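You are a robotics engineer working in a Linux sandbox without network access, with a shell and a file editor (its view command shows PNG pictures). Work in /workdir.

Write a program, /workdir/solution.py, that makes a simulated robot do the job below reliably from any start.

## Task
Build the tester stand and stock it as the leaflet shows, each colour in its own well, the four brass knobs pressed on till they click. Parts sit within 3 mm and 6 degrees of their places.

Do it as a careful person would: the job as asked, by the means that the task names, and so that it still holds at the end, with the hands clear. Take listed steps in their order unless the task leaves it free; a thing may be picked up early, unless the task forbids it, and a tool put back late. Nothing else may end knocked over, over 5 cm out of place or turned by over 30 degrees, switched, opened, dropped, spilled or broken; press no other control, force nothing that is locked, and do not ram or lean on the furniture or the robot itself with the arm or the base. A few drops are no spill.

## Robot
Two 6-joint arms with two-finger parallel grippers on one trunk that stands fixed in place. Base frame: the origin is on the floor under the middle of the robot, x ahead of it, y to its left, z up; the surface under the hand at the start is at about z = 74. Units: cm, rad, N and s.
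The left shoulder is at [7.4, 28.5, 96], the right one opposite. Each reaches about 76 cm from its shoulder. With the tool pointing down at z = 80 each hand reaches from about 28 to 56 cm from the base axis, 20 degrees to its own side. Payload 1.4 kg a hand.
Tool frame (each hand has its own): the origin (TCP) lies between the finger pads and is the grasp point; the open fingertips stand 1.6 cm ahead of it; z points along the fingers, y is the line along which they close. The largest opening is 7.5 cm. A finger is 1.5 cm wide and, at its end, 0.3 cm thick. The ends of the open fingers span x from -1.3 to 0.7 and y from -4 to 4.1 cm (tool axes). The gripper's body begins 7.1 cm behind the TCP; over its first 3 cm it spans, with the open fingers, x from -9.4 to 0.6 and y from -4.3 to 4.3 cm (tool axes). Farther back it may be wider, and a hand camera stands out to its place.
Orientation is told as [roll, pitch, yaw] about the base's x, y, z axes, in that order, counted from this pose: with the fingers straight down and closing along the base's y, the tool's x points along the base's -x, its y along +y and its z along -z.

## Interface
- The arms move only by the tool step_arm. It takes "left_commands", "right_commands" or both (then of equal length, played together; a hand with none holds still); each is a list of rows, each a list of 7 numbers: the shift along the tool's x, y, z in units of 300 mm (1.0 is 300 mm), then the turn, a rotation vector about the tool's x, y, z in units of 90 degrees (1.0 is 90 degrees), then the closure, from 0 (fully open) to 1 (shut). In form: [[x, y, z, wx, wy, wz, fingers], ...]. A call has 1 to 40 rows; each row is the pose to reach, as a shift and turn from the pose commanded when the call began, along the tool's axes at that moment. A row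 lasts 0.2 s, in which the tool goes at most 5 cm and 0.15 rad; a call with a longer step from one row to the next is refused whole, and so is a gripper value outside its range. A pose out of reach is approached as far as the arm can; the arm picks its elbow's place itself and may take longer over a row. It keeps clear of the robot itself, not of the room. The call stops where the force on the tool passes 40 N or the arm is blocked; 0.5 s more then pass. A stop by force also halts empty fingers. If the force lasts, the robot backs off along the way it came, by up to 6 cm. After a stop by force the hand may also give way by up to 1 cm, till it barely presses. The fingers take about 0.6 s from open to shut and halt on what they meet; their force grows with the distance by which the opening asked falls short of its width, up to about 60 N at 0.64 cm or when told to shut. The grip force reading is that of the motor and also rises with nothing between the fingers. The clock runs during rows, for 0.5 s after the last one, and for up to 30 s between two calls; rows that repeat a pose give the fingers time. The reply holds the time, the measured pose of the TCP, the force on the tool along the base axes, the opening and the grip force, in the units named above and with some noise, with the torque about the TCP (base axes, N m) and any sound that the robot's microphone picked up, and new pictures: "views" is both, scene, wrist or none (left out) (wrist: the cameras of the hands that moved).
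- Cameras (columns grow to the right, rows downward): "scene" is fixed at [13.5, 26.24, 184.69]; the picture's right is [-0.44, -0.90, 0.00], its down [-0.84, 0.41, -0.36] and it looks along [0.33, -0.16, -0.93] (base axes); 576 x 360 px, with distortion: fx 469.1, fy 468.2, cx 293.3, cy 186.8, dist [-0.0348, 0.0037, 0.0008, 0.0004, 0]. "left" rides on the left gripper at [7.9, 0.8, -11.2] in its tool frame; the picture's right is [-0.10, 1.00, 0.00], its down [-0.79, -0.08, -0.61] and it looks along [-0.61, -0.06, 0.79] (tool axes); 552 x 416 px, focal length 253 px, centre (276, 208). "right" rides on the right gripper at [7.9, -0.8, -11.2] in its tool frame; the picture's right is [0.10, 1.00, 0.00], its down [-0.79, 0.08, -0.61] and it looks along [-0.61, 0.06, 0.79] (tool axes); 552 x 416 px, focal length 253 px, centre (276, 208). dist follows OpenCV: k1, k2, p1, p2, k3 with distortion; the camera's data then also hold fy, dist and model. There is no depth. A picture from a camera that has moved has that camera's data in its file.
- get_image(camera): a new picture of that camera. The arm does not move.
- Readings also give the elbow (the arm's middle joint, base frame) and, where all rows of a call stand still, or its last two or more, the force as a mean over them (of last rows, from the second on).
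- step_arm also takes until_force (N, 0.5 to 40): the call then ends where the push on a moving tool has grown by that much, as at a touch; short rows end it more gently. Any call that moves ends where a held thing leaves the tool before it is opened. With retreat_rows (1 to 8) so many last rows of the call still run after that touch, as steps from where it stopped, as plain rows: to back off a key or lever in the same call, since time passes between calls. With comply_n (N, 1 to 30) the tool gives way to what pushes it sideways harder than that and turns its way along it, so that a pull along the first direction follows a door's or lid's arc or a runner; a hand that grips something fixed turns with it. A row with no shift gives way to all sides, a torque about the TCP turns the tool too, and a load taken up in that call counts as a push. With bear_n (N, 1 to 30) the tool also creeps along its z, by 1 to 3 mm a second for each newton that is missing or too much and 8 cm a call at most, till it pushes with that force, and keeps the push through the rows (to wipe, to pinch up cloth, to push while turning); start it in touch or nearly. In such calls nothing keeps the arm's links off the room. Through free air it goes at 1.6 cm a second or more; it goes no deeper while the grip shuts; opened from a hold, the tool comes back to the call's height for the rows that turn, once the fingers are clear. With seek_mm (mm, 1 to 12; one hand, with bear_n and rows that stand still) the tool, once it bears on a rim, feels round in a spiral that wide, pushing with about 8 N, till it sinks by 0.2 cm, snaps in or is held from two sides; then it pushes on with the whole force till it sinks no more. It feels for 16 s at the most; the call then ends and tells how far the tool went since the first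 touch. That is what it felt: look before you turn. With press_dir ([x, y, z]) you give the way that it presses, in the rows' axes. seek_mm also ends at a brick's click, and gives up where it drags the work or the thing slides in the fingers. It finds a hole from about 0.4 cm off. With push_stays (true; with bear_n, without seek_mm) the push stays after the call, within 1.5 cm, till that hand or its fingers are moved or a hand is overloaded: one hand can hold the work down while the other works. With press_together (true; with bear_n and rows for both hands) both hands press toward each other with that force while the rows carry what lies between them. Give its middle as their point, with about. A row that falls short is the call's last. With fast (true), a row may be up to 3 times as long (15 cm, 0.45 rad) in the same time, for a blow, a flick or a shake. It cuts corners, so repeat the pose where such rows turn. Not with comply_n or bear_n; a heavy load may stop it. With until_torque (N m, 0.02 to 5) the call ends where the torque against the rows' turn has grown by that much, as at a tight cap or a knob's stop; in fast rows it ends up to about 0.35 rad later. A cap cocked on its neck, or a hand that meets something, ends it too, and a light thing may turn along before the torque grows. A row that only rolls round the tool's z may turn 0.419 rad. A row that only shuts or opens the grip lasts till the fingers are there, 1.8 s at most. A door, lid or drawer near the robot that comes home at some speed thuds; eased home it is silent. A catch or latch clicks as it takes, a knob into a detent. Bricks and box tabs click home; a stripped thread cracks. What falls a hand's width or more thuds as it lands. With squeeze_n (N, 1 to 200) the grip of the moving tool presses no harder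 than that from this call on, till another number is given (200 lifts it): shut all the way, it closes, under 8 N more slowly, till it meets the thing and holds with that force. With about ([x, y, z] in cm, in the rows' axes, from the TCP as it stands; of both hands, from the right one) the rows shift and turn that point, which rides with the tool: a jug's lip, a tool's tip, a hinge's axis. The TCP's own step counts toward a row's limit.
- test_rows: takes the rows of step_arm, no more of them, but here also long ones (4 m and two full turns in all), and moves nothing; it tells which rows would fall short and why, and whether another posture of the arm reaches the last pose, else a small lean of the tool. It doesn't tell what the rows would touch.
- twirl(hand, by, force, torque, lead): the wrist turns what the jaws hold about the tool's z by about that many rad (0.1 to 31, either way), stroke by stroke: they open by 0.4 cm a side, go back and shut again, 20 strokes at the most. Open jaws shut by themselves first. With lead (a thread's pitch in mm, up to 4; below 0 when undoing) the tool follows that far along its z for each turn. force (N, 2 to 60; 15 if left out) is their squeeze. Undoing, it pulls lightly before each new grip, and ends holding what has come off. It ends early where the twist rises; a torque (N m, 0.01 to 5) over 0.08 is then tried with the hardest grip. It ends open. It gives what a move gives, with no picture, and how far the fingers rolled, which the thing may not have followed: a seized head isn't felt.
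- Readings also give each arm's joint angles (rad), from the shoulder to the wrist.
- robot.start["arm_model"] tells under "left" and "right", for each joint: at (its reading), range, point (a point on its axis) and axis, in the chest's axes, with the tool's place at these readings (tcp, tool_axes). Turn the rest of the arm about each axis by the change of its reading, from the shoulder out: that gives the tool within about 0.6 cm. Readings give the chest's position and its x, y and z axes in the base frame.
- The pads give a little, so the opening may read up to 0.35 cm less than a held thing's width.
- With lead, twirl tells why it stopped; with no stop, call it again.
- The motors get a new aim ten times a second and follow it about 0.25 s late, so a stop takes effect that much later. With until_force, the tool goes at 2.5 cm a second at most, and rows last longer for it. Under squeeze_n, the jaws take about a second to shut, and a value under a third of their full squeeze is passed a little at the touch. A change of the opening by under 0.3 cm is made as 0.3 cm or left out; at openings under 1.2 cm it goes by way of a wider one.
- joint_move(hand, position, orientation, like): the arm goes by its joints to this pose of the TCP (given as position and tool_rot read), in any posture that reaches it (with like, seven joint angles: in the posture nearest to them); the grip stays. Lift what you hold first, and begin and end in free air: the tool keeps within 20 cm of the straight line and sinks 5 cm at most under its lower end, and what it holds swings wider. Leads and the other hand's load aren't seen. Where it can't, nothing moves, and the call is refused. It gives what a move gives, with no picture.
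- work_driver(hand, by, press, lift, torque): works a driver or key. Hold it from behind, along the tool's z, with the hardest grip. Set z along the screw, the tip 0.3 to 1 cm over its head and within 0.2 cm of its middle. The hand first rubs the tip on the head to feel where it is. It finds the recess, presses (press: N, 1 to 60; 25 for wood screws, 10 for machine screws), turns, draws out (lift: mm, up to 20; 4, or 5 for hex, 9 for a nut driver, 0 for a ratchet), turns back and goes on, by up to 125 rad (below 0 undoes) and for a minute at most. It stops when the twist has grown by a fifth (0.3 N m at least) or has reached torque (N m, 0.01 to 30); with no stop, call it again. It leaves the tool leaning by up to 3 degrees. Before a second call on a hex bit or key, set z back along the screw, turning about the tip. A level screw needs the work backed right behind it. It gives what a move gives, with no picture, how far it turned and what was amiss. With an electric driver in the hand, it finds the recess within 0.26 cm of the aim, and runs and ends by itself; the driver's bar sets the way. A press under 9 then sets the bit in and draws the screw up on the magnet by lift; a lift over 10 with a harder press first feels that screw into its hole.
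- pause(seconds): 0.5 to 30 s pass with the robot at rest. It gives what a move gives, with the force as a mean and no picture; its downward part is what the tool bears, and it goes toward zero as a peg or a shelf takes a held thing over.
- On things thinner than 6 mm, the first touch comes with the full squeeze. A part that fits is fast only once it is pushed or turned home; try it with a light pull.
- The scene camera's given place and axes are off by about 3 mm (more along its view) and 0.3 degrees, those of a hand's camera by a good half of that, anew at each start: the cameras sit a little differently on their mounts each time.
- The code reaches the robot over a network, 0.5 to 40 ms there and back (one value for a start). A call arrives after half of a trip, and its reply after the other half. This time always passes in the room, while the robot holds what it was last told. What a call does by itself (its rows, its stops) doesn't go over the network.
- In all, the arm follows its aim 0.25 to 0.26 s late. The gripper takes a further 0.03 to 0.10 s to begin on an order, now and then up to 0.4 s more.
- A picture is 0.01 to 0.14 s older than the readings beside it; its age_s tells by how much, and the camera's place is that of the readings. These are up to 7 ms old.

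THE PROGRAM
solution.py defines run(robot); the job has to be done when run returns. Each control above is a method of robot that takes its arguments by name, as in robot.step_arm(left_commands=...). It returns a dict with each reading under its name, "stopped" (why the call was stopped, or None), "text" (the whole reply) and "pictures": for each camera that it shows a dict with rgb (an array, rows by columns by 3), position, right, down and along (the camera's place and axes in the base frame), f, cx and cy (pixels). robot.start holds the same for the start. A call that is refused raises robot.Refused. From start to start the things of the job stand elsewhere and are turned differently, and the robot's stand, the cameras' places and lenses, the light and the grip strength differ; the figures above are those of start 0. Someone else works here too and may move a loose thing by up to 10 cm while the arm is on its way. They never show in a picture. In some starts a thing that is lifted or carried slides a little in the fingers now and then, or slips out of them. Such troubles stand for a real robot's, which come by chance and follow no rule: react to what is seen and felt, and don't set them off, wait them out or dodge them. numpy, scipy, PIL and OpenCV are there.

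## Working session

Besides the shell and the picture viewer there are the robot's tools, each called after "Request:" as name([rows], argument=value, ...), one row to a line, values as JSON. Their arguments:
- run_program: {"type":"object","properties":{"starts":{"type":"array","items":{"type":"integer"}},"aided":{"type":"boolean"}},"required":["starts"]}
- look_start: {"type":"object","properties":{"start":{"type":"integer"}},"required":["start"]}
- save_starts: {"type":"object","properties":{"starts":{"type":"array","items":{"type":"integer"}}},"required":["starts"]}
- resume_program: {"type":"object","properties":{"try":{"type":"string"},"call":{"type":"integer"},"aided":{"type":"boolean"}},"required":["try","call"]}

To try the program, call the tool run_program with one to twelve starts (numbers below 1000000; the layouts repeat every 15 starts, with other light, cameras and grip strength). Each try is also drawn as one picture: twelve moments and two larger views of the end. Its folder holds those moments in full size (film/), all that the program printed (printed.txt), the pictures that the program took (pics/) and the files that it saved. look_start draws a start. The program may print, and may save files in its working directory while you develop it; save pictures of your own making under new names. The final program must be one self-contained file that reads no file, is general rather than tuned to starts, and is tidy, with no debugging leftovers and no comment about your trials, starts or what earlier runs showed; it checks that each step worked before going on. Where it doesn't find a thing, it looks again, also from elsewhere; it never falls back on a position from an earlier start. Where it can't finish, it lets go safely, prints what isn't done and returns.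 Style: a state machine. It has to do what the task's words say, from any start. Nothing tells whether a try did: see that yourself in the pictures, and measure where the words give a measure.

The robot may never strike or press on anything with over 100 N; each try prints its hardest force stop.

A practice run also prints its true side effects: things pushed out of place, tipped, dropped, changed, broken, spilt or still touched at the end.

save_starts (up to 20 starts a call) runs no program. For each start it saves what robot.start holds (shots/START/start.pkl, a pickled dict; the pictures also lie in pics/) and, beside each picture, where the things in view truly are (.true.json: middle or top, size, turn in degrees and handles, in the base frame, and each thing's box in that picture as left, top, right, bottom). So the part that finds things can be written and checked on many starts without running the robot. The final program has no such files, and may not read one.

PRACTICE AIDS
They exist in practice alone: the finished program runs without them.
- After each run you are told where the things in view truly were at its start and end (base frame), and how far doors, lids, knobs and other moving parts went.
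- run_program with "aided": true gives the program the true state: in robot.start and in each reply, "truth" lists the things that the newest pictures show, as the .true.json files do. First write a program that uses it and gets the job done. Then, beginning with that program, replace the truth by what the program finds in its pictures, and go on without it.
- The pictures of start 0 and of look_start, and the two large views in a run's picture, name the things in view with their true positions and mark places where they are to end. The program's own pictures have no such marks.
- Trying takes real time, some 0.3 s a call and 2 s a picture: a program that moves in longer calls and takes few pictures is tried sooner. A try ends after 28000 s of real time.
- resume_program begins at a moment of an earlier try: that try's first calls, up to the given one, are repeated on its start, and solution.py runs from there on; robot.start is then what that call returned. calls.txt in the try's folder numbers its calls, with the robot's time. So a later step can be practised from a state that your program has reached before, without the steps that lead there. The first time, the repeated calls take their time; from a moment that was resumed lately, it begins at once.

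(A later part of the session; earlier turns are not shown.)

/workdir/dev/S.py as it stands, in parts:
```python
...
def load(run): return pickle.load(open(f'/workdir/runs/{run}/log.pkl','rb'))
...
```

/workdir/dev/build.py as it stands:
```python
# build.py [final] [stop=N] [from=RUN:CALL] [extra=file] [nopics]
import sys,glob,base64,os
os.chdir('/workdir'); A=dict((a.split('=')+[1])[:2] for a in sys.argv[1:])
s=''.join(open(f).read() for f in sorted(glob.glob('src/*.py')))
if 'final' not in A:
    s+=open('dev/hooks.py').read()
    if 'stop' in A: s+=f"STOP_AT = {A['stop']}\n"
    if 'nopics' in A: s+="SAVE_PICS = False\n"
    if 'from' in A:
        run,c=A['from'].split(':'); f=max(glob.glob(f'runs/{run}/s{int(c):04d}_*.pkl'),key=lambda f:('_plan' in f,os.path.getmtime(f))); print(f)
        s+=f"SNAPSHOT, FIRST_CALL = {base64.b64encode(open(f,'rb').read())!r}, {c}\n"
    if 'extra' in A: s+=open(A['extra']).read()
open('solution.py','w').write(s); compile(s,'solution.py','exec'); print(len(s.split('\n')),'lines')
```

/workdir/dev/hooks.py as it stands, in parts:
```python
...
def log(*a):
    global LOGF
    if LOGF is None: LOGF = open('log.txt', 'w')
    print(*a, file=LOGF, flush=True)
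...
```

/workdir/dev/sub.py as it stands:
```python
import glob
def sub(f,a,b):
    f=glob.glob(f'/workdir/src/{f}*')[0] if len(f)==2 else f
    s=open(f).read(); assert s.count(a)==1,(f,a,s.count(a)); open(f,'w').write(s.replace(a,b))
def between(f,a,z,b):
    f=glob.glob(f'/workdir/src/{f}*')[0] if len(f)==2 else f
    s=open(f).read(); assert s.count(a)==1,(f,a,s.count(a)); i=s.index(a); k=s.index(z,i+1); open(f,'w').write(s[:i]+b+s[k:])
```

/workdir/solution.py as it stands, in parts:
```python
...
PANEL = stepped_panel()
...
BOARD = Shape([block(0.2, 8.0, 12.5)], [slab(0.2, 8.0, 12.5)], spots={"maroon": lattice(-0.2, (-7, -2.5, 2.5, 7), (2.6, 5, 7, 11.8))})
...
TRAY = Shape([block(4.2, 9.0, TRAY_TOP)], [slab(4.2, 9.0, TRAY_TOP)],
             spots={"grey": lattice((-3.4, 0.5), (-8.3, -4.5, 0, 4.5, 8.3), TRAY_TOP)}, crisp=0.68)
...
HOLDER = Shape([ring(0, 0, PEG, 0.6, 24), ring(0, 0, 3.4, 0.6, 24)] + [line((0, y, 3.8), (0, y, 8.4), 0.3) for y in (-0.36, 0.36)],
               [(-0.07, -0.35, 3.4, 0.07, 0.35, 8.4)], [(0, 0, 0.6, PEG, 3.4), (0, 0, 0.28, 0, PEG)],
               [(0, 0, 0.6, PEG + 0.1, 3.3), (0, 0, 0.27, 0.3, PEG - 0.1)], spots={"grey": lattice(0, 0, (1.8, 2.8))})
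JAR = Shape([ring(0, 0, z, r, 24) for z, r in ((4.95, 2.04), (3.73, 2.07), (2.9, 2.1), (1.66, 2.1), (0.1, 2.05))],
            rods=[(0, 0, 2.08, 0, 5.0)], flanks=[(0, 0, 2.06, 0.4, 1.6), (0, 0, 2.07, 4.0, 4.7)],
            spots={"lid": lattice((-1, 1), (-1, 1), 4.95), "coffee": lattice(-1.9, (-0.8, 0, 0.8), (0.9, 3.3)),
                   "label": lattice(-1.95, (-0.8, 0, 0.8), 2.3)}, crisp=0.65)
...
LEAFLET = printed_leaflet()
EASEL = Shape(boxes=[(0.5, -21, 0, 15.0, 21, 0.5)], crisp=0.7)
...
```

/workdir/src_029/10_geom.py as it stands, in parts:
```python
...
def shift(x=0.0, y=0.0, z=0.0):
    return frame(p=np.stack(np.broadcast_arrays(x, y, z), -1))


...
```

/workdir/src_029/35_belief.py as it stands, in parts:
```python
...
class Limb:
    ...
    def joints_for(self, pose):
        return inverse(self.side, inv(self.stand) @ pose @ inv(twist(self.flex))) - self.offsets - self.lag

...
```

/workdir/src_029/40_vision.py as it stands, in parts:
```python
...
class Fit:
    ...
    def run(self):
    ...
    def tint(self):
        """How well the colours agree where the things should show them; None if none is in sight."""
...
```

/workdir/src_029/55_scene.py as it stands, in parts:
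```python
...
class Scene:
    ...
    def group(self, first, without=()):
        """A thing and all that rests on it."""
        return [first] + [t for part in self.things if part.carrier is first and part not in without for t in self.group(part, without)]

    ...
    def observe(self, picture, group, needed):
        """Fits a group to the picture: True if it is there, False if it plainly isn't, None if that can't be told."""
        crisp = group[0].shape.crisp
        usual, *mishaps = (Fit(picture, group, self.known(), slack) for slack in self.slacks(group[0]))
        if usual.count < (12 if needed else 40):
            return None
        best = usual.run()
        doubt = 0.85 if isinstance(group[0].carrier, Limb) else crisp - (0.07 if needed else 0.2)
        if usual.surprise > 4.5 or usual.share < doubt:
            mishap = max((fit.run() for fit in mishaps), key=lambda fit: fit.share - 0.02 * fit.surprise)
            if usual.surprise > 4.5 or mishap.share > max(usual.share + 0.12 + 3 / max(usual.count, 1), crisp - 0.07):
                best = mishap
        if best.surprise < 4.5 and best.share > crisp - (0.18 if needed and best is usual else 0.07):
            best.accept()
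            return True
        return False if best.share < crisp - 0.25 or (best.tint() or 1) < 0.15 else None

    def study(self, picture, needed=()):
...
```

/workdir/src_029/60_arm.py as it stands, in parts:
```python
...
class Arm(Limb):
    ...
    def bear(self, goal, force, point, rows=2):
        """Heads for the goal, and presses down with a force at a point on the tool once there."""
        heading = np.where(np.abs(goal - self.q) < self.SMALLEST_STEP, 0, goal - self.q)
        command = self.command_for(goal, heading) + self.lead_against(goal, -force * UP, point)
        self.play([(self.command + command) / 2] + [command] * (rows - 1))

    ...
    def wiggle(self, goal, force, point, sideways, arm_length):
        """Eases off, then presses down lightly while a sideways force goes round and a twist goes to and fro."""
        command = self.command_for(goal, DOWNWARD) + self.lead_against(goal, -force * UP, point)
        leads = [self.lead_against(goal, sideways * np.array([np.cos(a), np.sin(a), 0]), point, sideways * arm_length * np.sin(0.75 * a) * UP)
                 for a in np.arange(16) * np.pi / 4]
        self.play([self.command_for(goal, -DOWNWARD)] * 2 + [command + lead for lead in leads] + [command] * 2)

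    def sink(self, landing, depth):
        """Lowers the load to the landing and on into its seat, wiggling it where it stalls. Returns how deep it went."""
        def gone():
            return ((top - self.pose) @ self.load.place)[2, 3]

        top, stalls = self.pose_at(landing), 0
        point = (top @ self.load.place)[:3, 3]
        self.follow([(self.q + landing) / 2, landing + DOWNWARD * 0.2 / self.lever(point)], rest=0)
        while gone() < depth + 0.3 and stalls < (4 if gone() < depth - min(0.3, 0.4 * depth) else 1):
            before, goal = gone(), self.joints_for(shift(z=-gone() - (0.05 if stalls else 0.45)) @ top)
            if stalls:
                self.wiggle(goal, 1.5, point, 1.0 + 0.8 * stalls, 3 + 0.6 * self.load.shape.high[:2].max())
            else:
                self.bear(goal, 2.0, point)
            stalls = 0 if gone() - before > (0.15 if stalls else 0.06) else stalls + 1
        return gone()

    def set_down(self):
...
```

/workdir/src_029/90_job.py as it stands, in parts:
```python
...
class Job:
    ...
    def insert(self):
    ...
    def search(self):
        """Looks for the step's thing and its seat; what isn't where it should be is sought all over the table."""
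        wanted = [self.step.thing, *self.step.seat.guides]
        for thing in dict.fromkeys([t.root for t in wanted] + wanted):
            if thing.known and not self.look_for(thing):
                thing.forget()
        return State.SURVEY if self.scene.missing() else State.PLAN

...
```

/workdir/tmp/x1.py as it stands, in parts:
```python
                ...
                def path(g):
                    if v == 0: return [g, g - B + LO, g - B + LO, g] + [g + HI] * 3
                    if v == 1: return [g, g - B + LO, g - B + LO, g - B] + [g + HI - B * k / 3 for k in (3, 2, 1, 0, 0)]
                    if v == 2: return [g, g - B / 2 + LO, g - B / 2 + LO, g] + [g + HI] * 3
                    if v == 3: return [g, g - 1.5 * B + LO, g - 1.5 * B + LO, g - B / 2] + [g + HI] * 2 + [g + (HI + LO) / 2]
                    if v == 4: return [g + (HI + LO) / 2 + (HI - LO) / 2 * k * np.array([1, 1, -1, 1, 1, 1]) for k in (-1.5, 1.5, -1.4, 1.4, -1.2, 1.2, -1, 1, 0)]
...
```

View /workdir/tmp/m.png

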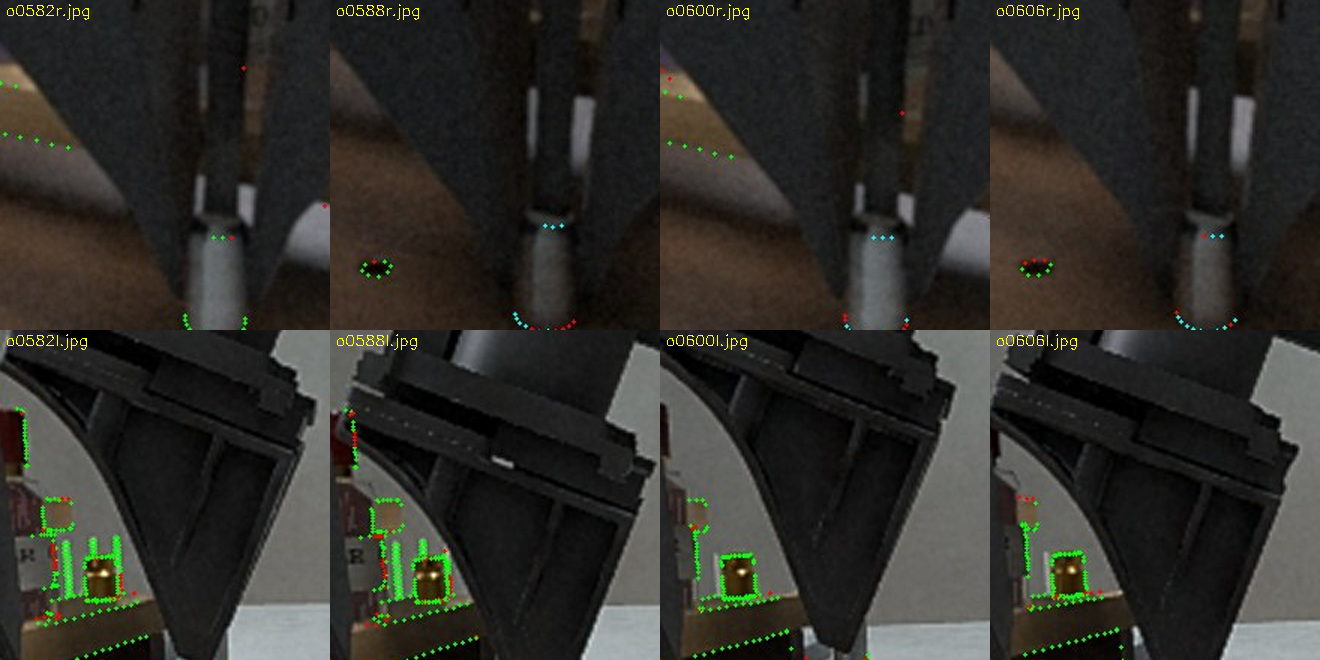

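```bash
cd /workdir && cat > tmp/e2.py <<'EOF'
import sys; sys.path.insert(0,'dev')
from sub import *
sub('55','''        best = usual.run()
        doubt = 0.85 if isinstance(group[0].carrier, Limb) else crisp - (0.07 if needed else 0.2)
        if usual.surprise > 4.5 or usual.share < doubt:
''','''        best, telling = usual.run(), usual.count >= 20
        doubt = 0.85 if isinstance(group[0].carrier, Limb) else crisp - (0.07 if needed else 0.2)
        if telling and (usual.surprise > 4.5 or usual.share < doubt):
''')
sub('55','''usual.share + 0.12 + 3 / max(usual.count, 1)''','''usual.share + 0.12 + 3 / usual.count''')
sub('55','''        return False if best.share < crisp - 0.25 or (best.tint() or 1) < 0.15 else None
''','''        return False if telling and (best.share < crisp - 0.25 or (best.tint() or 1) < 0.15) else None
''')
between('60','''        while gone() < depth + 0.3''','''        return gone()
''','''        while gone() < depth + 0.3 and stalls <= (0 if gone() > depth - min(0.3, 0.4 * depth) else 5 if gone() > 0.1 else 3):
            before = gone()
            goal = self.joints_for(shift(z=-before - (0.05 if stalls else 0.15 if before < 0.1 else 0.45)) @ top)
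            if stalls:
                self.wiggle(goal, 1.5, point, 1.0 + 0.8 * stalls, 3 + 0.6 * self.load.shape.high[:2].max())
            else:
                self.bear(goal, 2.0, point)
            stalls = 0 if gone() - before > (0.15 if stalls else 0.06) else stalls + 1
''')
EOF
python3 tmp/e2.py && grep -h "pic c" runs/029_start*/log.txt | grep -oE "[ !]knob [0-9.]+/[0-9]+" | awk -F/ '{print $2}' | sort -n | uniq -c | head -30 | tr '\n' ' '; python3 dev/build.py
```

```text
      3 0       3 14       3 15      19 16      34 17      16 18      24 19       8 20       5 21       7 22      16 23       8 24       7 25       1 36       1 38       1 39      13 40       1 49      64 57      16 58 2202 lines
```

```bash
cd /workdir && python3 - <<'EOF'
import re,glob,collections,numpy as np
D=collections.defaultdict(list)
for f in glob.glob('runs/029_start*/log.txt'):
    for l in open(f):
        m=re.match(r'== c\d+ t\d+ (\w+) (.*?) ?\(',l)
        if m: st,what=m.groups(); continue
        if ' cost ' in l: arm=l.split()[0][0]
        m=re.match(r'   pic c\d+ (\w): (.*)',l)
        if m and st in('CARRY','ALIGN','INSERT'):
            k=re.search(r'(?:^|; )!?'+what[:7]+r' ([\d.]+)/(\d+)',m[2])
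            if k: D[('tester' if 'tester' in what else what,st=='INSERT',m[1]==arm)].append((float(k[1]),int(k[2])))
for k in sorted(D): v=np.array(D[k]); print(k,len(v),'count',np.percentile(v[:,1],[0,10,50,100]),'share',np.percentile(v[:,0],[0,10,50]).round(2))
EOF
```

```text
('blotter holder', False, False) 25 count [10. 12. 15. 33.] share [0.43 0.54 0.93]
('blotter holder', False, True) 69 count [21.  22.8 25.  30. ] share [0.56 0.74 0.88]
('blotter holder', True, False) 2 count [10.  10.1 10.5 11. ] share [0.5  0.52 0.62]
('blotter holder', True, True) 30 count [11.  12.  15.5 26. ] share [0.27 0.5  0.84]
('jar', False, False) 16 count [40.  41.5 57.5 65. ] share [0.68 0.72 0.84]
('jar', False, True) 16 count [69. 69. 70. 72.] share [0.69 0.75 0.86]
('jar', True, False) 7 count [21.  25.2 39.  51. ] share [0.75 0.76 0.85]
('jar', True, True) 7 count [53. 53. 55. 58.] share [0.85 0.86 0.89]
('knob', False, False) 1 count [0. 0. 0. 0.] share [0. 0. 0.]
('knob', False, True) 52 count [14. 16. 18. 24.] share [0.71 0.78 0.94]
('knob', True, True) 24 count [15. 16. 18. 24.] share [0.71 0.83 0.94]
('name board', False, False) 13 count [ 56.  58.  74. 114.] share [0.72 0.78 0.94]
('name board', False, True) 13 count [45.  45.6 52.  58. ] share [0.69 0.8  0.91]
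('name board', True, False) 6 count [34.  34.5 42.  55. ] share [0.96 0.98 1.  ]
('name board', True, True) 6 count [29. 29. 32. 34.] share [0.91 0.92 0.96]
('plain shelf', False, False) 15 count [158.  169.4 216.  240. ] share [0.69 0.8  0.9 ]
('plain shelf', False, True) 15 count [ 84.  110.8 152.  167. ] share [0.83 0.84 0.91]
('plain shelf', True, False) 6 count [210.  216.  223.5 229. ] share [0.8  0.84 0.9 ]
('plain shelf', True, True) 6 count [ 82.  113.  147.5 158. ] share [0.84 0.85 0.89]
('side panel', False, False) 42 count [ 95. 105. 134. 147.] share [0.34 0.71 0.86]
('side panel', False, True) 42 count [ 52.  55.  58. 117.] share [0.32 0.77 0.88]
('side panel', True, False) 17 count [ 75.  82. 104. 127.] share [0.7  0.73 0.78]
('side panel', True, True) 17 count [18. 21. 28. 96.] share [0.58 0.81 0.86]
('slotted shelf', False, False) 20 count [173.  213.5 259.  289. ] share [0.76 0.8  0.86]
('slotted shelf', False, True) 20 count [143.  143.9 221.  255. ] share [0.78 0.8  0.87]
('slotted shelf', True, False) 6 count [244.  245.  258.5 275. ] share [0.8  0.8  0.88]
('slotted shelf', True, True) 6 count [143.  179.5 217.5 248. ] share [0.82 0.82 0.86]
('tester', False, False) 85 count [ 79.  79.  80. 109.] share [0.49 0.77 0.89]
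('tester', False, True) 85 count [ 84.  86.  88. 114.] share [0.55 0.77 0.85]
('tester', True, False) 36 count [ 69.  79.  80. 105.] share [0.51 0.71 0.85]
('tester', True, True) 36 count [ 83.  86.  88. 113.] share [0.73 0.78 0.84]
```

```bash
cd /workdir && cp src_029/55_scene.py src/55_scene.py && cat > tmp/e3.py <<'EOF'
import sys; sys.path.insert(0,'dev')
from sub import *
sub('55','''        if usual.count < (12 if needed else 40):
''','''        if usual.count < (min(20, len(group[0].shape.edges) / 4) if needed else 40):
''')
EOF
python3 tmp/e3.py && python3 dev/build.py && python3 -c "
import solution as s
for k in 'KNOB HOLDER JAR PANEL BOARD EASEL LEAFLET TRAY'.split(): print(k,len(getattr(s,k).edges))"
```

```text
2202 lines
KNOB 48
HOLDER 78
JAR 120
PANEL 200
BOARD 236
EASEL 0
LEAFLET 334
TRAY 220
```

Request:
run_program(starts=[16,20,22,24,25,26,27,28,29,15,17,18], aided=true)

```text
start 16: the program ran to its end; ended at 446 s after 184 calls; force stops 0; side effects: none; picture: runs/030_start16/film.png
truly, at the start (base frame, cm): tester stand base middle [49.9, -9.6, 75.2], turned -90.0 degrees; stepped side panel middle [62.5, 21.3, 80.2], turned -102.0 degrees; stepped side panel middle [61.4, 15.9, 80.2], turned -102.0 degrees; plain shelf middle [33.6, 26.1, 74.7], turned -63.0 degrees; slotted shelf middle [49.3, 24.5, 74.7], turned -86.0 degrees; name board middle [63.1, 31.6, 80.6], turned -102.0 degrees; pink tester middle [47.2, -36.9, 78.1], turned 98.0 degrees; purple tester middle [36.3, -21.9, 78.1], turned -87.0 degrees; red tester middle [49.5, -45.6, 78.1], turned 176.0 degrees; green tester middle [32.5, -34.5, 78.1], turned 31.0 degrees; orange tester middle [34.0, -28.7, 78.1], turned 46.0 degrees; blue tester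 middle [27.1, -23.9, 78.1], turned -60.0 degrees; blotter holder middle [61.9, -33.2, 78.8], turned -100.0 degrees; blotter holder middle [61.2, -37.6, 78.8], turned -100.0 degrees; blotter holder middle [60.4, -42.0, 78.8], turned -100.0 degrees; blotter holder middle [59.6, -46.5, 78.8], turned -100.0 degrees
truly, at the end (base frame, cm): tester stand base middle [49.9, -9.6, 75.2], turned -90.0 degrees; stepped side panel middle [58.3, 22.0, 81.4], turned -101.0 degrees; stepped side panel middle [52.9, -22.1, 80.4], turned -91.0 degrees; plain shelf middle [33.6, 26.1, 74.7], turned -63.0 degrees; slotted shelf middle [49.3, 24.5, 74.7], turned -86.0 degrees; name board middle [62.9, 31.7, 80.7], turned -102.0 degrees; pink tester middle [47.2, -36.9, 78.1], turned 98.0 degrees; purple tester middle [36.3, -21.9, 78.1], turned -87.0 degrees; red tester middle [49.5, -45.6, 78.1], turned 176.0 degrees; green tester middle [32.5, -34.5, 78.1], turned 31.0 degrees; orange tester middle [34.0, -28.7, 78.1], turned 46.0 degrees; blue tester middle [27.1, -23.9, 78.1], turned -60.0 degrees; blotter holder middle [61.9, -33.2, 78.8], turned -100.0 degrees; blotter holder middle [61.2, -37.6, 78.8], turned -100.0 degrees; blotter holder middle [60.4, -42.0, 78.8], turned -100.0 degrees; blotter holder middle [59.6, -46.5, 78.8], turned -100.0 degrees
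Giving up: the left arm can't reach.
Not done: the side panel, the plain shelf, the slotted shelf, the knob, the knob, the knob, the knob, the name board, the green tester, the orange tester, the blue tester, the pink tester, the purple tester, the red tester, the blotter holder, the blotter holder, the blotter holder, the blotter holder, the jar.

start 20: the program ran to its end; ended at 1471 s after 768 calls; force stops 0; side effects: none; picture: runs/030_start20/film.png
truly, at the start (base frame, cm): tester stand base middle [52.6, -3.5, 75.2], turned -86.0 degrees; stepped side panel middle [68.7, 24.1, 80.2], turned -67.0 degrees; stepped side panel middle [70.9, 19.0, 80.2], turned -67.0 degrees; plain shelf middle [31.6, 19.2, 74.7], turned -93.0 degrees; slotted shelf middle [49.1, 28.6, 74.7], turned -89.0 degrees; name board middle [63.3, 32.9, 80.6], turned -67.0 degrees; pink tester middle [46.8, -30.1, 78.1], turned 127.0 degrees; purple tester middle [31.4, -20.6, 78.1], turned -100.0 degrees; red tester middle [47.6, -38.5, 78.1], turned 154.0 degrees; green tester middle [37.2, -24.4, 78.1], turned 22.0 degrees; orange tester middle [46.7, -24.3, 78.1], turned 66.0 degrees; blue tester middle [31.9, -31.6, 78.1], turned -19.0 degrees; blotter holder middle [62.6, -25.7, 78.8], turned -110.0 degrees; blotter holder middle [61.0, -29.9, 78.8], turned -110.0 degrees; blotter holder middle [59.5, -34.1, 78.8], turned -110.0 degrees; blotter holder middle [58.0, -38.3, 78.8], turned -110.0 degrees
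truly, at the end (base frame, cm): tester stand base middle [50.4, -4.4, 75.2], turned -78.0 degrees; stepped side panel middle [50.7, 8.5, 80.4], turned -78.0 degrees; stepped side panel middle [56.0, -15.9, 80.4], turned -78.0 degrees; plain shelf middle [50.5, -4.3, 80.1], turned -78.0 degrees; slotted shelf middle [55.9, -3.2, 84.5], turned -78.0 degrees; name board middle [58.3, -2.7, 90.3], turned -78.0 degrees; pink tester middle [48.9, 2.5, 84.0], turned 159.0 degrees; purple tester middle [50.4, -4.3, 84.0], turned -70.0 degrees; red tester middle [51.9, -11.2, 84.0], turned -172.0 degrees; green tester middle [53.8, 3.5, 88.4], turned 59.0 degrees; orange tester middle [55.2, -3.3, 88.4], turned 87.0 degrees; blue tester middle [56.7, -10.1, 88.4], turned 81.0 degrees; blotter holder middle [46.1, -15.5, 79.4], turned -76.0 degrees; blotter holder middle [45.2, -11.6, 79.4], turned -78.0 degrees; blotter holder middle [44.3, -7.7, 79.4], turned -77.0 degrees; blotter holder middle [43.5, -3.8, 79.4], turned -76.0 degrees
The stand is built and stocked.

start 22: the program ran to its end; ended at 1364 s after 698 calls; force stops 0; side effects: none; picture: runs/030_start22/film.png
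truly, at the start (base frame, cm): tester stand base middle [46.2, 0.6, 75.2], turned -95.0 degrees; stepped side panel middle [68.5, 28.6, 80.2], turned -93.0 degrees; stepped side panel middle [68.2, 23.1, 80.2], turned -93.0 degrees; plain shelf middle [36.3, 38.0, 74.7], turned -113.0 degrees; slotted shelf middle [54.2, 37.6, 74.7], turned -100.0 degrees; name board middle [67.5, 39.0, 80.6], turned -93.0 degrees; pink tester middle [47.4, -25.8, 78.1], turned 106.0 degrees; purple tester middle [34.4, -20.6, 78.1], turned -75.0 degrees; red tester middle [47.8, -31.9, 78.1], turned 162.0 degrees; green tester middle [29.2, -29.1, 78.1], turned 6.0 degrees; orange tester middle [43.6, -19.4, 78.1], turned 89.0 degrees; blue tester middle [41.7, -30.2, 78.1], turned -40.0 degrees; blotter holder middle [58.5, -20.5, 78.8], turned -81.0 degrees; blotter holder middle [59.2, -24.9, 78.8], turned -81.0 degrees; blotter holder middle [59.9, -29.4, 78.8], turned -81.0 degrees; blotter holder middle [60.6, -33.8, 78.8], turned -81.0 degrees
truly, at the end (base frame, cm): tester stand base middle [43.3, 2.0, 75.2], turned -93.0 degrees; stepped side panel middle [47.0, 14.4, 80.4], turned -93.0 degrees; stepped side panel middle [45.7, -10.6, 80.4], turned -93.0 degrees; plain shelf middle [43.4, 2.1, 80.1], turned -93.0 degrees; slotted shelf middle [49.0, 1.7, 84.5], turned -93.0 degrees; name board middle [50.9, 1.6, 90.3], turned -93.0 degrees; pink tester middle [43.7, 9.0, 84.0], turned 141.0 degrees; purple tester middle [43.4, 2.1, 84.0], turned -34.0 degrees; red tester middle [43.0, -4.9, 84.0], turned 171.0 degrees; green tester middle [48.7, 8.8, 88.4], turned 59.0 degrees; orange tester middle [48.2, 1.8, 88.4], turned 79.0 degrees; blue tester middle [47.9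, -5.2, 88.4], turned -35.0 degrees; blotter holder middle [36.2, -7.6, 79.4], turned -91.0 degrees; blotter holder middle [36.4, -3.6, 79.4], turned -93.0 degrees; blotter holder middle [36.6, 0.4, 79.4], turned -93.0 degrees; blotter holder middle [36.8, 4.3, 79.4], turned -92.0 degrees
The stand is built and stocked.

start 24: the program ran to its end; ended at 1278 s after 652 calls; force stops 0; side effects: none; picture: runs/030_start24/film.png
truly, at the start (base frame, cm): tester stand base middle [45.5, -4.2, 75.2], turned -93.0 degrees; stepped side panel middle [65.5, 22.8, 80.2], turned -89.0 degrees; stepped side panel middle [65.7, 17.3, 80.2], turned -89.0 degrees; plain shelf middle [34.5, 32.1, 74.7], turned -110.0 degrees; slotted shelf middle [51.6, 28.2, 74.7], turned -80.0 degrees; name board middle [63.8, 33.1, 80.6], turned -89.0 degrees; pink tester middle [46.8, -30.0, 78.1], turned 112.0 degrees; purple tester middle [35.2, -24.7, 78.1], turned -90.0 degrees; red tester middle [47.8, -37.7, 78.1], turned 161.0 degrees; green tester middle [40.7, -36.6, 78.1], turned 7.0 degrees; orange tester middle [47.6, -23.9, 78.1], turned 50.0 degrees; blue tester middle [29.3, -19.4, 78.1], turned -74.0 degrees; blotter holder middle [61.6, -28.5, 78.8], turned -102.0 degrees; blotter holder middle [60.6, -32.9, 78.8], turned -102.0 degrees; blotter holder middle [59.7, -37.4, 78.8], turned -102.0 degrees; blotter holder middle [58.8, -41.8, 78.8], turned -102.0 degrees
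truly, at the end (base frame, cm): tester stand base middle [45.5, -4.2, 75.2], turned -93.0 degrees; stepped side panel middle [49.3, 8.1, 80.4], turned -93.0 degrees; stepped side panel middle [47.8, -16.8, 80.4], turned -93.0 degrees; plain shelf middle [45.6, -4.1, 80.1], turned -93.0 degrees; slotted shelf middle [51.2, -4.5, 84.5], turned -93.0 degrees; name board middle [53.6, -4.7, 90.3], turned -93.0 degrees; pink tester middle [46.0, 2.8, 84.0], turned 134.0 degrees; purple tester middle [45.6, -4.2, 84.0], turned -84.0 degrees; red tester middle [45.2, -11.2, 84.0], turned 178.0 degrees; green tester middle [50.9, 2.6, 88.4], turned 69.0 degrees; orange tester middle [50.4, -4.4, 88.4], turned 53.0 degrees; blue tester middle [50.1, -11.5, 88.4], turned -15.0 degrees; blotter holder middle [38.4, -13.8, 79.4], turned -93.0 degrees; blotter holder middle [38.6, -9.8, 79.4], turned -92.0 degrees; blotter holder middle [38.8, -5.8, 79.4], turned -91.0 degrees; blotter holder middle [39.0, -1.8, 79.4], turned -92.0 degrees
The stand is built and stocked.

start 25: the program ran to its end; ended at 1572 s after 811 calls; force stops 0; side effects: none; picture: runs/030_start25/film.png
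truly, at the start (base frame, cm): tester stand base middle [47.6, -3.8, 75.2], turned -96.0 degrees; stepped side panel middle [72.5, 19.9, 80.2], turned -88.0 degrees; stepped side panel middle [72.6, 14.4, 80.2], turned -88.0 degrees; plain shelf middle [37.0, 30.0, 74.7], turned -72.0 degrees; slotted shelf middle [55.8, 31.8, 74.7], turned -98.0 degrees; name board middle [70.6, 30.1, 80.6], turned -88.0 degrees; pink tester middle [47.8, -31.6, 78.1], turned 116.0 degrees; purple tester middle [31.0, -20.9, 78.1], turned -73.0 degrees; red tester middle [34.0, -38.6, 78.1], turned 168.0 degrees; green tester middle [31.6, -32.3, 78.1], turned -2.0 degrees; orange tester middle [43.8, -23.8, 78.1], turned 37.0 degrees; blue tester middle [41.0, -33.9, 78.1], turned -35.0 degrees; blotter holder middle [59.6, -24.1, 78.8], turned -84.0 degrees; blotter holder middle [60.1, -28.6, 78.8], turned -84.0 degrees; blotter holder middle [60.6, -33.1, 78.8], turned -84.0 degrees; blotter holder middle [61.1, -37.5, 78.8], turned -84.0 degrees
truly, at the end (base frame, cm): tester stand base middle [45.2, -4.5, 75.2], turned -84.0 degrees; stepped side panel middle [46.8, 8.3, 80.4], turned -84.0 degrees; stepped side panel middle [49.6, -16.5, 80.4], turned -84.0 degrees; plain shelf middle [45.3, -4.5, 80.1], turned -84.0 degrees; slotted shelf middle [50.9, -3.8, 84.5], turned -84.0 degrees; name board middle [52.9, -3.6, 90.3], turned -84.0 degrees; pink tester middle [44.5, 2.5, 84.0], turned 157.0 degrees; purple tester middle [45.3, -4.5, 84.0], turned -51.0 degrees; red tester middle [46.1, -11.4, 84.0], turned -137.0 degrees; green tester middle [49.5, 3.1, 88.4], turned 94.0 degrees; orange tester middle [50.2, -3.8, 88.4], turned 40.0 degrees; blue tester middle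 [51.0, -10.8, 88.4], turned -13.0 degrees; blotter holder middle [39.7, -15.1, 79.4], turned -84.0 degrees; blotter holder middle [39.3, -11.1, 79.4], turned -83.0 degrees; blotter holder middle [38.8, -7.2, 79.4], turned -86.0 degrees; blotter holder middle [38.4, -3.2, 79.4], turned -83.0 degrees
The stand is built and stocked.

start 26: the program ran to its end; ended at 1476 s after 769 calls; force stops 0; side effects: none; picture: runs/030_start26/film.png
truly, at the start (base frame, cm): tester stand base middle [51.4, -8.1, 75.2], turned -94.0 degrees; stepped side panel middle [66.8, 18.0, 80.2], turned -87.0 degrees; stepped side panel middle [67.1, 12.5, 80.2], turned -87.0 degrees; plain shelf middle [31.0, 23.4, 74.7], turned -107.0 degrees; slotted shelf middle [49.6, 26.6, 74.7], turned -87.0 degrees; name board middle [64.7, 28.2, 80.6], turned -87.0 degrees; pink tester middle [46.4, -35.6, 78.1], turned 120.0 degrees; purple tester middle [36.9, -30.2, 78.1], turned -89.0 degrees; red tester middle [50.3, -46.6, 78.1], turned 180.0 degrees; green tester middle [30.0, -31.1, 78.1], turned 16.0 degrees; orange tester middle [48.6, -29.1, 78.1], turned 81.0 degrees; blue tester middle [27.3, -23.1, 78.1], turned -3.0 degrees; blotter holder middle [62.9, -33.3, 78.8], turned -97.0 degrees; blotter holder middle [62.4, -37.8, 78.8], turned -97.0 degrees; blotter holder middle [61.8, -42.2, 78.8], turned -97.0 degrees; blotter holder middle [61.3, -46.7, 78.8], turned -97.0 degrees
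truly, at the end (base frame, cm): tester stand base middle [48.8, -10.4, 75.2], turned -77.0 degrees; stepped side panel middle [49.1, 2.5, 80.4], turned -77.0 degrees; stepped side panel middle [54.6, -21.9, 80.4], turned -77.0 degrees; plain shelf middle [48.9, -10.4, 80.1], turned -77.0 degrees; slotted shelf middle [54.4, -9.1, 84.5], turned -77.0 degrees; name board middle [56.3, -8.7, 90.3], turned -77.0 degrees; pink tester middle [47.4, -3.6, 84.0], turned 161.0 degrees; purple tester middle [49.0, -10.4, 84.0], turned -1.0 degrees; red tester middle [50.4, -17.3, 84.0], turned -135.0 degrees; green tester middle [52.2, -2.5, 88.4], turned 101.0 degrees; orange tester middle [53.8, -9.2, 88.4], turned 96.0 degrees; blue tester middle [55.3, -16.1, 88.4], turned -77.0 degrees; blotter holder middle [44.6, -21.6, 79.4], turned -77.0 degrees; blotter holder middle [43.7, -17.7, 79.4], turned -77.0 degrees; blotter holder middle [42.8, -13.7, 79.4], turned -77.0 degrees; blotter holder middle [42.0, -9.8, 79.4], turned -77.0 degrees
Not done: the knob.

start 27: the program ran to its end; ended at 1562 s after 796 calls; force stops 0; side effects: none; picture: runs/030_start27/film.png
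truly, at the start (base frame, cm): tester stand base middle [45.1, -3.2, 75.2], turned -100.0 degrees; stepped side panel middle [69.5, 22.2, 80.2], turned -86.0 degrees; stepped side panel middle [69.8, 16.7, 80.2], turned -86.0 degrees; plain shelf middle [35.6, 29.8, 74.7], turned -116.0 degrees; slotted shelf middle [50.3, 31.7, 74.7], turned -86.0 degrees; name board middle [67.4, 32.4, 80.6], turned -86.0 degrees; pink tester middle [46.5, -31.8, 78.1], turned 97.0 degrees; purple tester middle [33.7, -23.7, 78.1], turned -104.0 degrees; red tester middle [48.6, -36.6, 78.1], turned -179.0 degrees; green tester middle [30.3, -29.6, 78.1], turned 33.0 degrees; orange tester middle [42.4, -23.7, 78.1], turned 60.0 degrees; blue tester middle [40.7, -29.6, 78.1], turned -33.0 degrees; blotter holder middle [61.8, -26.8, 78.8], turned -104.0 degrees; blotter holder middle [60.7, -31.2, 78.8], turned -104.0 degrees; blotter holder middle [59.6, -35.6, 78.8], turned -104.0 degrees; blotter holder middle [58.5, -39.9, 78.8], turned -104.0 degrees
truly, at the end (base frame, cm): tester stand base middle [42.5, -3.3, 75.2], turned -92.0 degrees; stepped side panel middle [46.1, 9.1, 80.4], turned -93.0 degrees; stepped side panel middle [45.0, -15.9, 80.4], turned -93.0 degrees; plain shelf middle [42.6, -3.3, 80.1], turned -92.0 degrees; slotted shelf middle [48.2, -3.6, 84.5], turned -93.0 degrees; name board middle [50.1, -3.6, 90.3], turned -93.0 degrees; pink tester middle [42.9, 3.7, 84.0], turned 124.0 degrees; purple tester middle [42.6, -3.3, 84.0], turned -35.0 degrees; red tester middle [42.3, -10.3, 84.0], turned -172.0 degrees; green tester middle [47.9, 3.4, 88.4], turned 89.0 degrees; orange tester middle [47.5, -3.5, 88.4], turned 58.0 degrees; blue tester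 middle [47.2, -10.5, 88.4], turned -28.0 degrees; blotter holder middle [35.5, -13.0, 79.4], turned -92.0 degrees; blotter holder middle [35.6, -9.0, 79.4], turned -89.0 degrees; blotter holder middle [35.8, -5.0, 79.4], turned -92.0 degrees; blotter holder middle [36.0, -1.0, 79.4], turned -91.0 degrees
The stand is built and stocked.

start 28: the program ran to its end; ended at 1450 s after 745 calls; force stops 0; side effects: none; picture: runs/030_start28/film.png
truly, at the start (base frame, cm): tester stand base middle [48.3, -9.6, 75.2], turned -92.0 degrees; stepped side panel middle [66.3, 19.4, 80.2], turned -69.0 degrees; stepped side panel middle [68.3, 14.3, 80.2], turned -69.0 degrees; plain shelf middle [37.5, 26.0, 74.7], turned -103.0 degrees; slotted shelf middle [49.1, 24.5, 74.7], turned -90.0 degrees; name board middle [61.2, 28.5, 80.6], turned -69.0 degrees; pink tester middle [49.0, -35.7, 78.1], turned 89.0 degrees; purple tester middle [30.2, -28.3, 78.1], turned -87.0 degrees; red tester middle [46.4, -40.9, 78.1], turned 169.0 degrees; green tester middle [32.6, -33.5, 78.1], turned -27.0 degrees; orange tester middle [50.0, -29.7, 78.1], turned 72.0 degrees; blue tester middle [40.6, -37.3, 78.1], turned -60.0 degrees; blotter holder middle [62.6, -31.8, 78.8], turned -99.0 degrees; blotter holder middle [62.0, -36.3, 78.8], turned -99.0 degrees; blotter holder middle [61.3, -40.7, 78.8], turned -99.0 degrees; blotter holder middle [60.6, -45.2, 78.8], turned -99.0 degrees
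truly, at the end (base frame, cm): tester stand base middle [47.7, -10.4, 75.2], turned -81.0 degrees; stepped side panel middle [48.7, 2.5, 80.4], turned -81.0 degrees; stepped side panel middle [52.7, -22.2, 80.4], turned -81.0 degrees; plain shelf middle [47.8, -10.4, 80.1], turned -81.0 degrees; slotted shelf middle [53.4, -9.4, 84.5], turned -81.0 degrees; name board middle [55.8, -9.1, 90.3], turned -81.0 degrees; pink tester middle [46.7, -3.5, 84.0], turned 126.0 degrees; purple tester middle [47.8, -10.4, 84.0], turned 19.0 degrees; red tester middle [48.9, -17.3, 84.0], turned -152.0 degrees; green tester middle [51.6, -2.6, 88.4], turned 68.0 degrees; orange tester middle [52.7, -9.5, 88.4], turned 81.0 degrees; blue tester middle [53.8, -16.5, 88.4], turned -14.0 degrees; blotter holder middle [42.9, -21.3, 79.4], turned -80.0 degrees; blotter holder middle [42.2, -17.4, 79.4], turned -81.0 degrees; blotter holder middle [41.6, -13.4, 79.4], turned -81.0 degrees; blotter holder middle [40.9, -9.5, 79.4], turned -81.0 degrees
Not done: the side panel.

start 29: the program ran to its end; ended at 1403 s after 734 calls; force stops 0; side effects: none; picture: runs/030_start29/film.png
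truly, at the start (base frame, cm): tester stand base middle [51.9, 1.6, 75.2], turned -78.0 degrees; stepped side panel middle [67.3, 30.7, 80.2], turned -68.0 degrees; stepped side panel middle [69.4, 25.6, 80.2], turned -68.0 degrees; plain shelf middle [31.7, 29.2, 74.7], turned -83.0 degrees; slotted shelf middle [48.7, 37.1, 74.7], turned -91.0 degrees; name board middle [62.0, 39.7, 80.6], turned -68.0 degrees; pink tester middle [46.0, -25.5, 78.1], turned 111.0 degrees; purple tester middle [32.5, -20.4, 78.1], turned -86.0 degrees; red tester middle [46.5, -33.5, 78.1], turned 156.0 degrees; green tester middle [30.9, -29.2, 78.1], turned 28.0 degrees; orange tester middle [46.0, -19.5, 78.1], turned 57.0 degrees; blue tester middle [38.9, -19.4, 78.1], turned -72.0 degrees; blotter holder middle [57.0, -22.2, 78.8], turned -82.0 degrees; blotter holder middle [57.6, -26.6, 78.8], turned -82.0 degrees; blotter holder middle [58.2, -31.1, 78.8], turned -82.0 degrees; blotter holder middle [58.8, -35.5, 78.8], turned -82.0 degrees
truly, at the end (base frame, cm): tester stand base middle [51.9, 1.6, 75.2], turned -78.0 degrees; stepped side panel middle [52.3, 14.5, 80.4], turned -78.0 degrees; stepped side panel middle [57.4, -10.0, 80.4], turned -78.0 degrees; plain shelf middle [52.0, 1.6, 80.1], turned -78.0 degrees; slotted shelf middle [57.4, 2.8, 84.5], turned -78.0 degrees; name board middle [59.3, 3.2, 90.3], turned -79.0 degrees; pink tester middle [50.6, 8.5, 84.0], turned 148.0 degrees; purple tester middle [51.9, 1.6, 84.0], turned -52.0 degrees; red tester middle [53.4, -5.2, 84.0], turned -169.0 degrees; green tester middle [55.4, 9.5, 88.4], turned 87.0 degrees; orange tester middle [56.7, 2.7, 88.4], turned 47.0 degrees; blue tester middle [58.1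, -4.2, 88.4], turned -106.0 degrees; blotter holder middle [47.5, -9.5, 79.4], turned -78.0 degrees; blotter holder middle [46.6, -5.6, 79.4], turned -76.0 degrees; blotter holder middle [45.9, -1.7, 79.4], turned -78.0 degrees; blotter holder middle [45.0, 2.2, 79.4], turned -77.0 degrees
Not done: the side panel.

start 15: the program ran to its end; ended at 1384 s after 703 calls; force stops 0; side effects: none; picture: runs/030_start15/film.png
truly, at the start (base frame, cm): tester stand base middle [49.2, 1.0, 75.2], turned -96.0 degrees; stepped side panel middle [67.6, 29.9, 80.2], turned -75.0 degrees; stepped side panel middle [69.1, 24.6, 80.2], turned -75.0 degrees; plain shelf middle [32.0, 34.4, 74.7], turned -88.0 degrees; slotted shelf middle [52.0, 38.5, 74.7], turned -90.0 degrees; name board middle [63.4, 39.4, 80.6], turned -75.0 degrees; pink tester middle [46.4, -25.6, 78.1], turned 110.0 degrees; purple tester middle [37.1, -19.7, 78.1], turned -57.0 degrees; red tester middle [45.3, -32.1, 78.1], turned 172.0 degrees; green tester middle [37.8, -32.4, 78.1], turned 36.0 degrees; orange tester middle [48.3, -19.7, 78.1], turned 53.0 degrees; blue tester middle [36.7, -25.5, 78.1], turned -30.0 degrees; blotter holder middle [58.7, -21.5, 78.8], turned -91.0 degrees; blotter holder middle [58.6, -26.0, 78.8], turned -91.0 degrees; blotter holder middle [58.6, -30.5, 78.8], turned -91.0 degrees; blotter holder middle [58.5, -35.0, 78.8], turned -91.0 degrees
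truly, at the end (base frame, cm): tester stand base middle [46.3, 2.5, 75.2], turned -94.0 degrees; stepped side panel middle [50.2, 14.8, 80.4], turned -94.0 degrees; stepped side panel middle [48.5, -10.2, 80.4], turned -94.0 degrees; plain shelf middle [46.5, 2.5, 80.1], turned -94.0 degrees; slotted shelf middle [52.1, 2.2, 84.5], turned -94.0 degrees; name board middle [54.0, 2.1, 90.3], turned -94.0 degrees; pink tester middle [46.9, 9.4, 84.0], turned 139.0 degrees; purple tester middle [46.4, 2.4, 84.0], turned -42.0 degrees; red tester middle [46.0, -4.5, 84.0], turned -174.0 degrees; green tester middle [51.9, 9.3, 88.4], turned 106.0 degrees; orange tester middle [51.4, 2.3, 88.4], turned 51.0 degrees; blue tester middle [50.9, -4.7, 88.4], turned -74.0 degrees; blotter holder middle [39.1, -7.0, 79.4], turned -93.0 degrees; blotter holder middle [39.3, -3.0, 79.4], turned -94.0 degrees; blotter holder middle [39.6, 1.0, 79.4], turned -94.0 degrees; blotter holder middle [39.9, 5.0, 79.4], turned -92.0 degrees
The stand is built and stocked.

start 17: the program ran to its end; ended at 1369 s after 706 calls; force stops 0; side effects: none; picture: runs/030_start17/film.png
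truly, at the start (base frame, cm): tester stand base middle [46.2, 0.9, 75.2], turned -83.0 degrees; stepped side panel middle [63.9, 29.4, 80.2], turned -79.0 degrees; stepped side panel middle [65.0, 24.0, 80.2], turned -79.0 degrees; plain shelf middle [28.4, 34.0, 74.7], turned -118.0 degrees; slotted shelf middle [49.0, 36.6, 74.7], turned -90.0 degrees; name board middle [60.5, 39.2, 80.6], turned -79.0 degrees; pink tester middle [48.1, -25.4, 78.1], turned 112.0 degrees; purple tester middle [33.4, -20.3, 78.1], turned -86.0 degrees; red tester middle [51.2, -36.9, 78.1], turned -168.0 degrees; green tester middle [29.4, -32.5, 78.1], turned -13.0 degrees; orange tester middle [48.1, -19.2, 78.1], turned 75.0 degrees; blue tester middle [41.6, -22.1, 78.1], turned -40.0 degrees; blotter holder middle [61.4, -21.6, 78.8], turned -87.0 degrees; blotter holder middle [61.6, -26.1, 78.8], turned -87.0 degrees; blotter holder middle [61.9, -30.6, 78.8], turned -87.0 degrees; blotter holder middle [62.2, -35.1, 78.8], turned -87.0 degrees
truly, at the end (base frame, cm): tester stand base middle [46.2, 0.9, 75.2], turned -83.0 degrees; stepped side panel middle [47.8, 13.7, 80.4], turned -83.0 degrees; stepped side panel middle [50.7, -11.1, 80.4], turned -83.0 degrees; plain shelf middle [46.3, 1.0, 80.1], turned -83.0 degrees; slotted shelf middle [51.9, 1.7, 84.5], turned -83.0 degrees; name board middle [54.2, 2.0, 90.3], turned -83.0 degrees; pink tester middle [45.5, 8.0, 84.0], turned 144.0 degrees; purple tester middle [46.2, 1.0, 84.0], turned -99.0 degrees; red tester middle [47.1, -6.0, 84.0], turned -155.0 degrees; green tester middle [50.4, 8.5, 88.4], turned 34.0 degrees; orange tester middle [51.1, 1.6, 88.4], turned 99.0 degrees; blue tester middle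 [52.0, -5.4, 88.4], turned -3.0 degrees; blotter holder middle [40.8, -9.8, 79.4], turned -84.0 degrees; blotter holder middle [40.4, -5.8, 79.4], turned -83.0 degrees; blotter holder middle [39.9, -1.8, 79.4], turned -81.0 degrees; blotter holder middle [39.4, 2.1, 79.4], turned -82.0 degrees
Not done: the knob.

start 18: the program ran to its end; ended at 1580 s after 798 calls; force stops 0; side effects: none; picture: runs/030_start18/film.png
truly, at the start (base frame, cm): tester stand base middle [50.6, -7.6, 75.2], turned -92.0 degrees; stepped side panel middle [67.1, 17.4, 80.2], turned -80.0 degrees; stepped side panel middle [68.1, 12.0, 80.2], turned -80.0 degrees; plain shelf middle [34.5, 25.5, 74.7], turned -117.0 degrees; slotted shelf middle [50.6, 27.0, 74.7], turned -80.0 degrees; name board middle [63.9, 27.3, 80.6], turned -80.0 degrees; pink tester middle [48.7, -35.1, 78.1], turned 96.0 degrees; purple tester middle [34.3, -22.8, 78.1], turned -94.0 degrees; red tester middle [46.3, -42.0, 78.1], turned 165.0 degrees; green tester middle [28.6, -36.4, 78.1], turned -14.0 degrees; orange tester middle [45.6, -27.8, 78.1], turned 64.0 degrees; blue tester middle [42.9, -35.8, 78.1], turned -68.0 degrees; blotter holder middle [58.9, -32.3, 78.8], turned -88.0 degrees; blotter holder middle [59.0, -36.8, 78.8], turned -88.0 degrees; blotter holder middle [59.2, -41.3, 78.8], turned -88.0 degrees; blotter holder middle [59.3, -45.8, 78.8], turned -88.0 degrees
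truly, at the end (base frame, cm): tester stand base middle [49.2, -7.8, 75.2], turned -86.0 degrees; stepped side panel middle [51.4, 4.9, 80.4], turned -86.0 degrees; stepped side panel middle [53.2, -20.0, 80.4], turned -86.0 degrees; plain shelf middle [49.3, -7.7, 80.1], turned -86.0 degrees; slotted shelf middle [55.0, -7.4, 84.5], turned -86.0 degrees; name board middle [57.4, -7.3, 90.3], turned -86.0 degrees; pink tester middle [48.8, -0.7, 84.0], turned 147.0 degrees; purple tester middle [49.3, -7.8, 84.0], turned -78.0 degrees; red tester middle [49.8, -14.7, 84.0], turned -168.0 degrees; green tester middle [53.7, -0.5, 88.4], turned 106.0 degrees; orange tester middle [54.3, -7.5, 88.4], turned 90.0 degrees; blue tester middle [54.8, -14.5, 88.4], turned -35.0 degrees; blotter holder middle [43.3, -18.2, 79.4], turned -86.0 degrees; blotter holder middle [43.1, -14.2, 79.4], turned -86.0 degrees; blotter holder middle [42.8, -10.2, 79.4], turned -88.0 degrees; blotter holder middle [42.6, -6.2, 79.4], turned -86.0 degrees
The stand is built and stocked.
```

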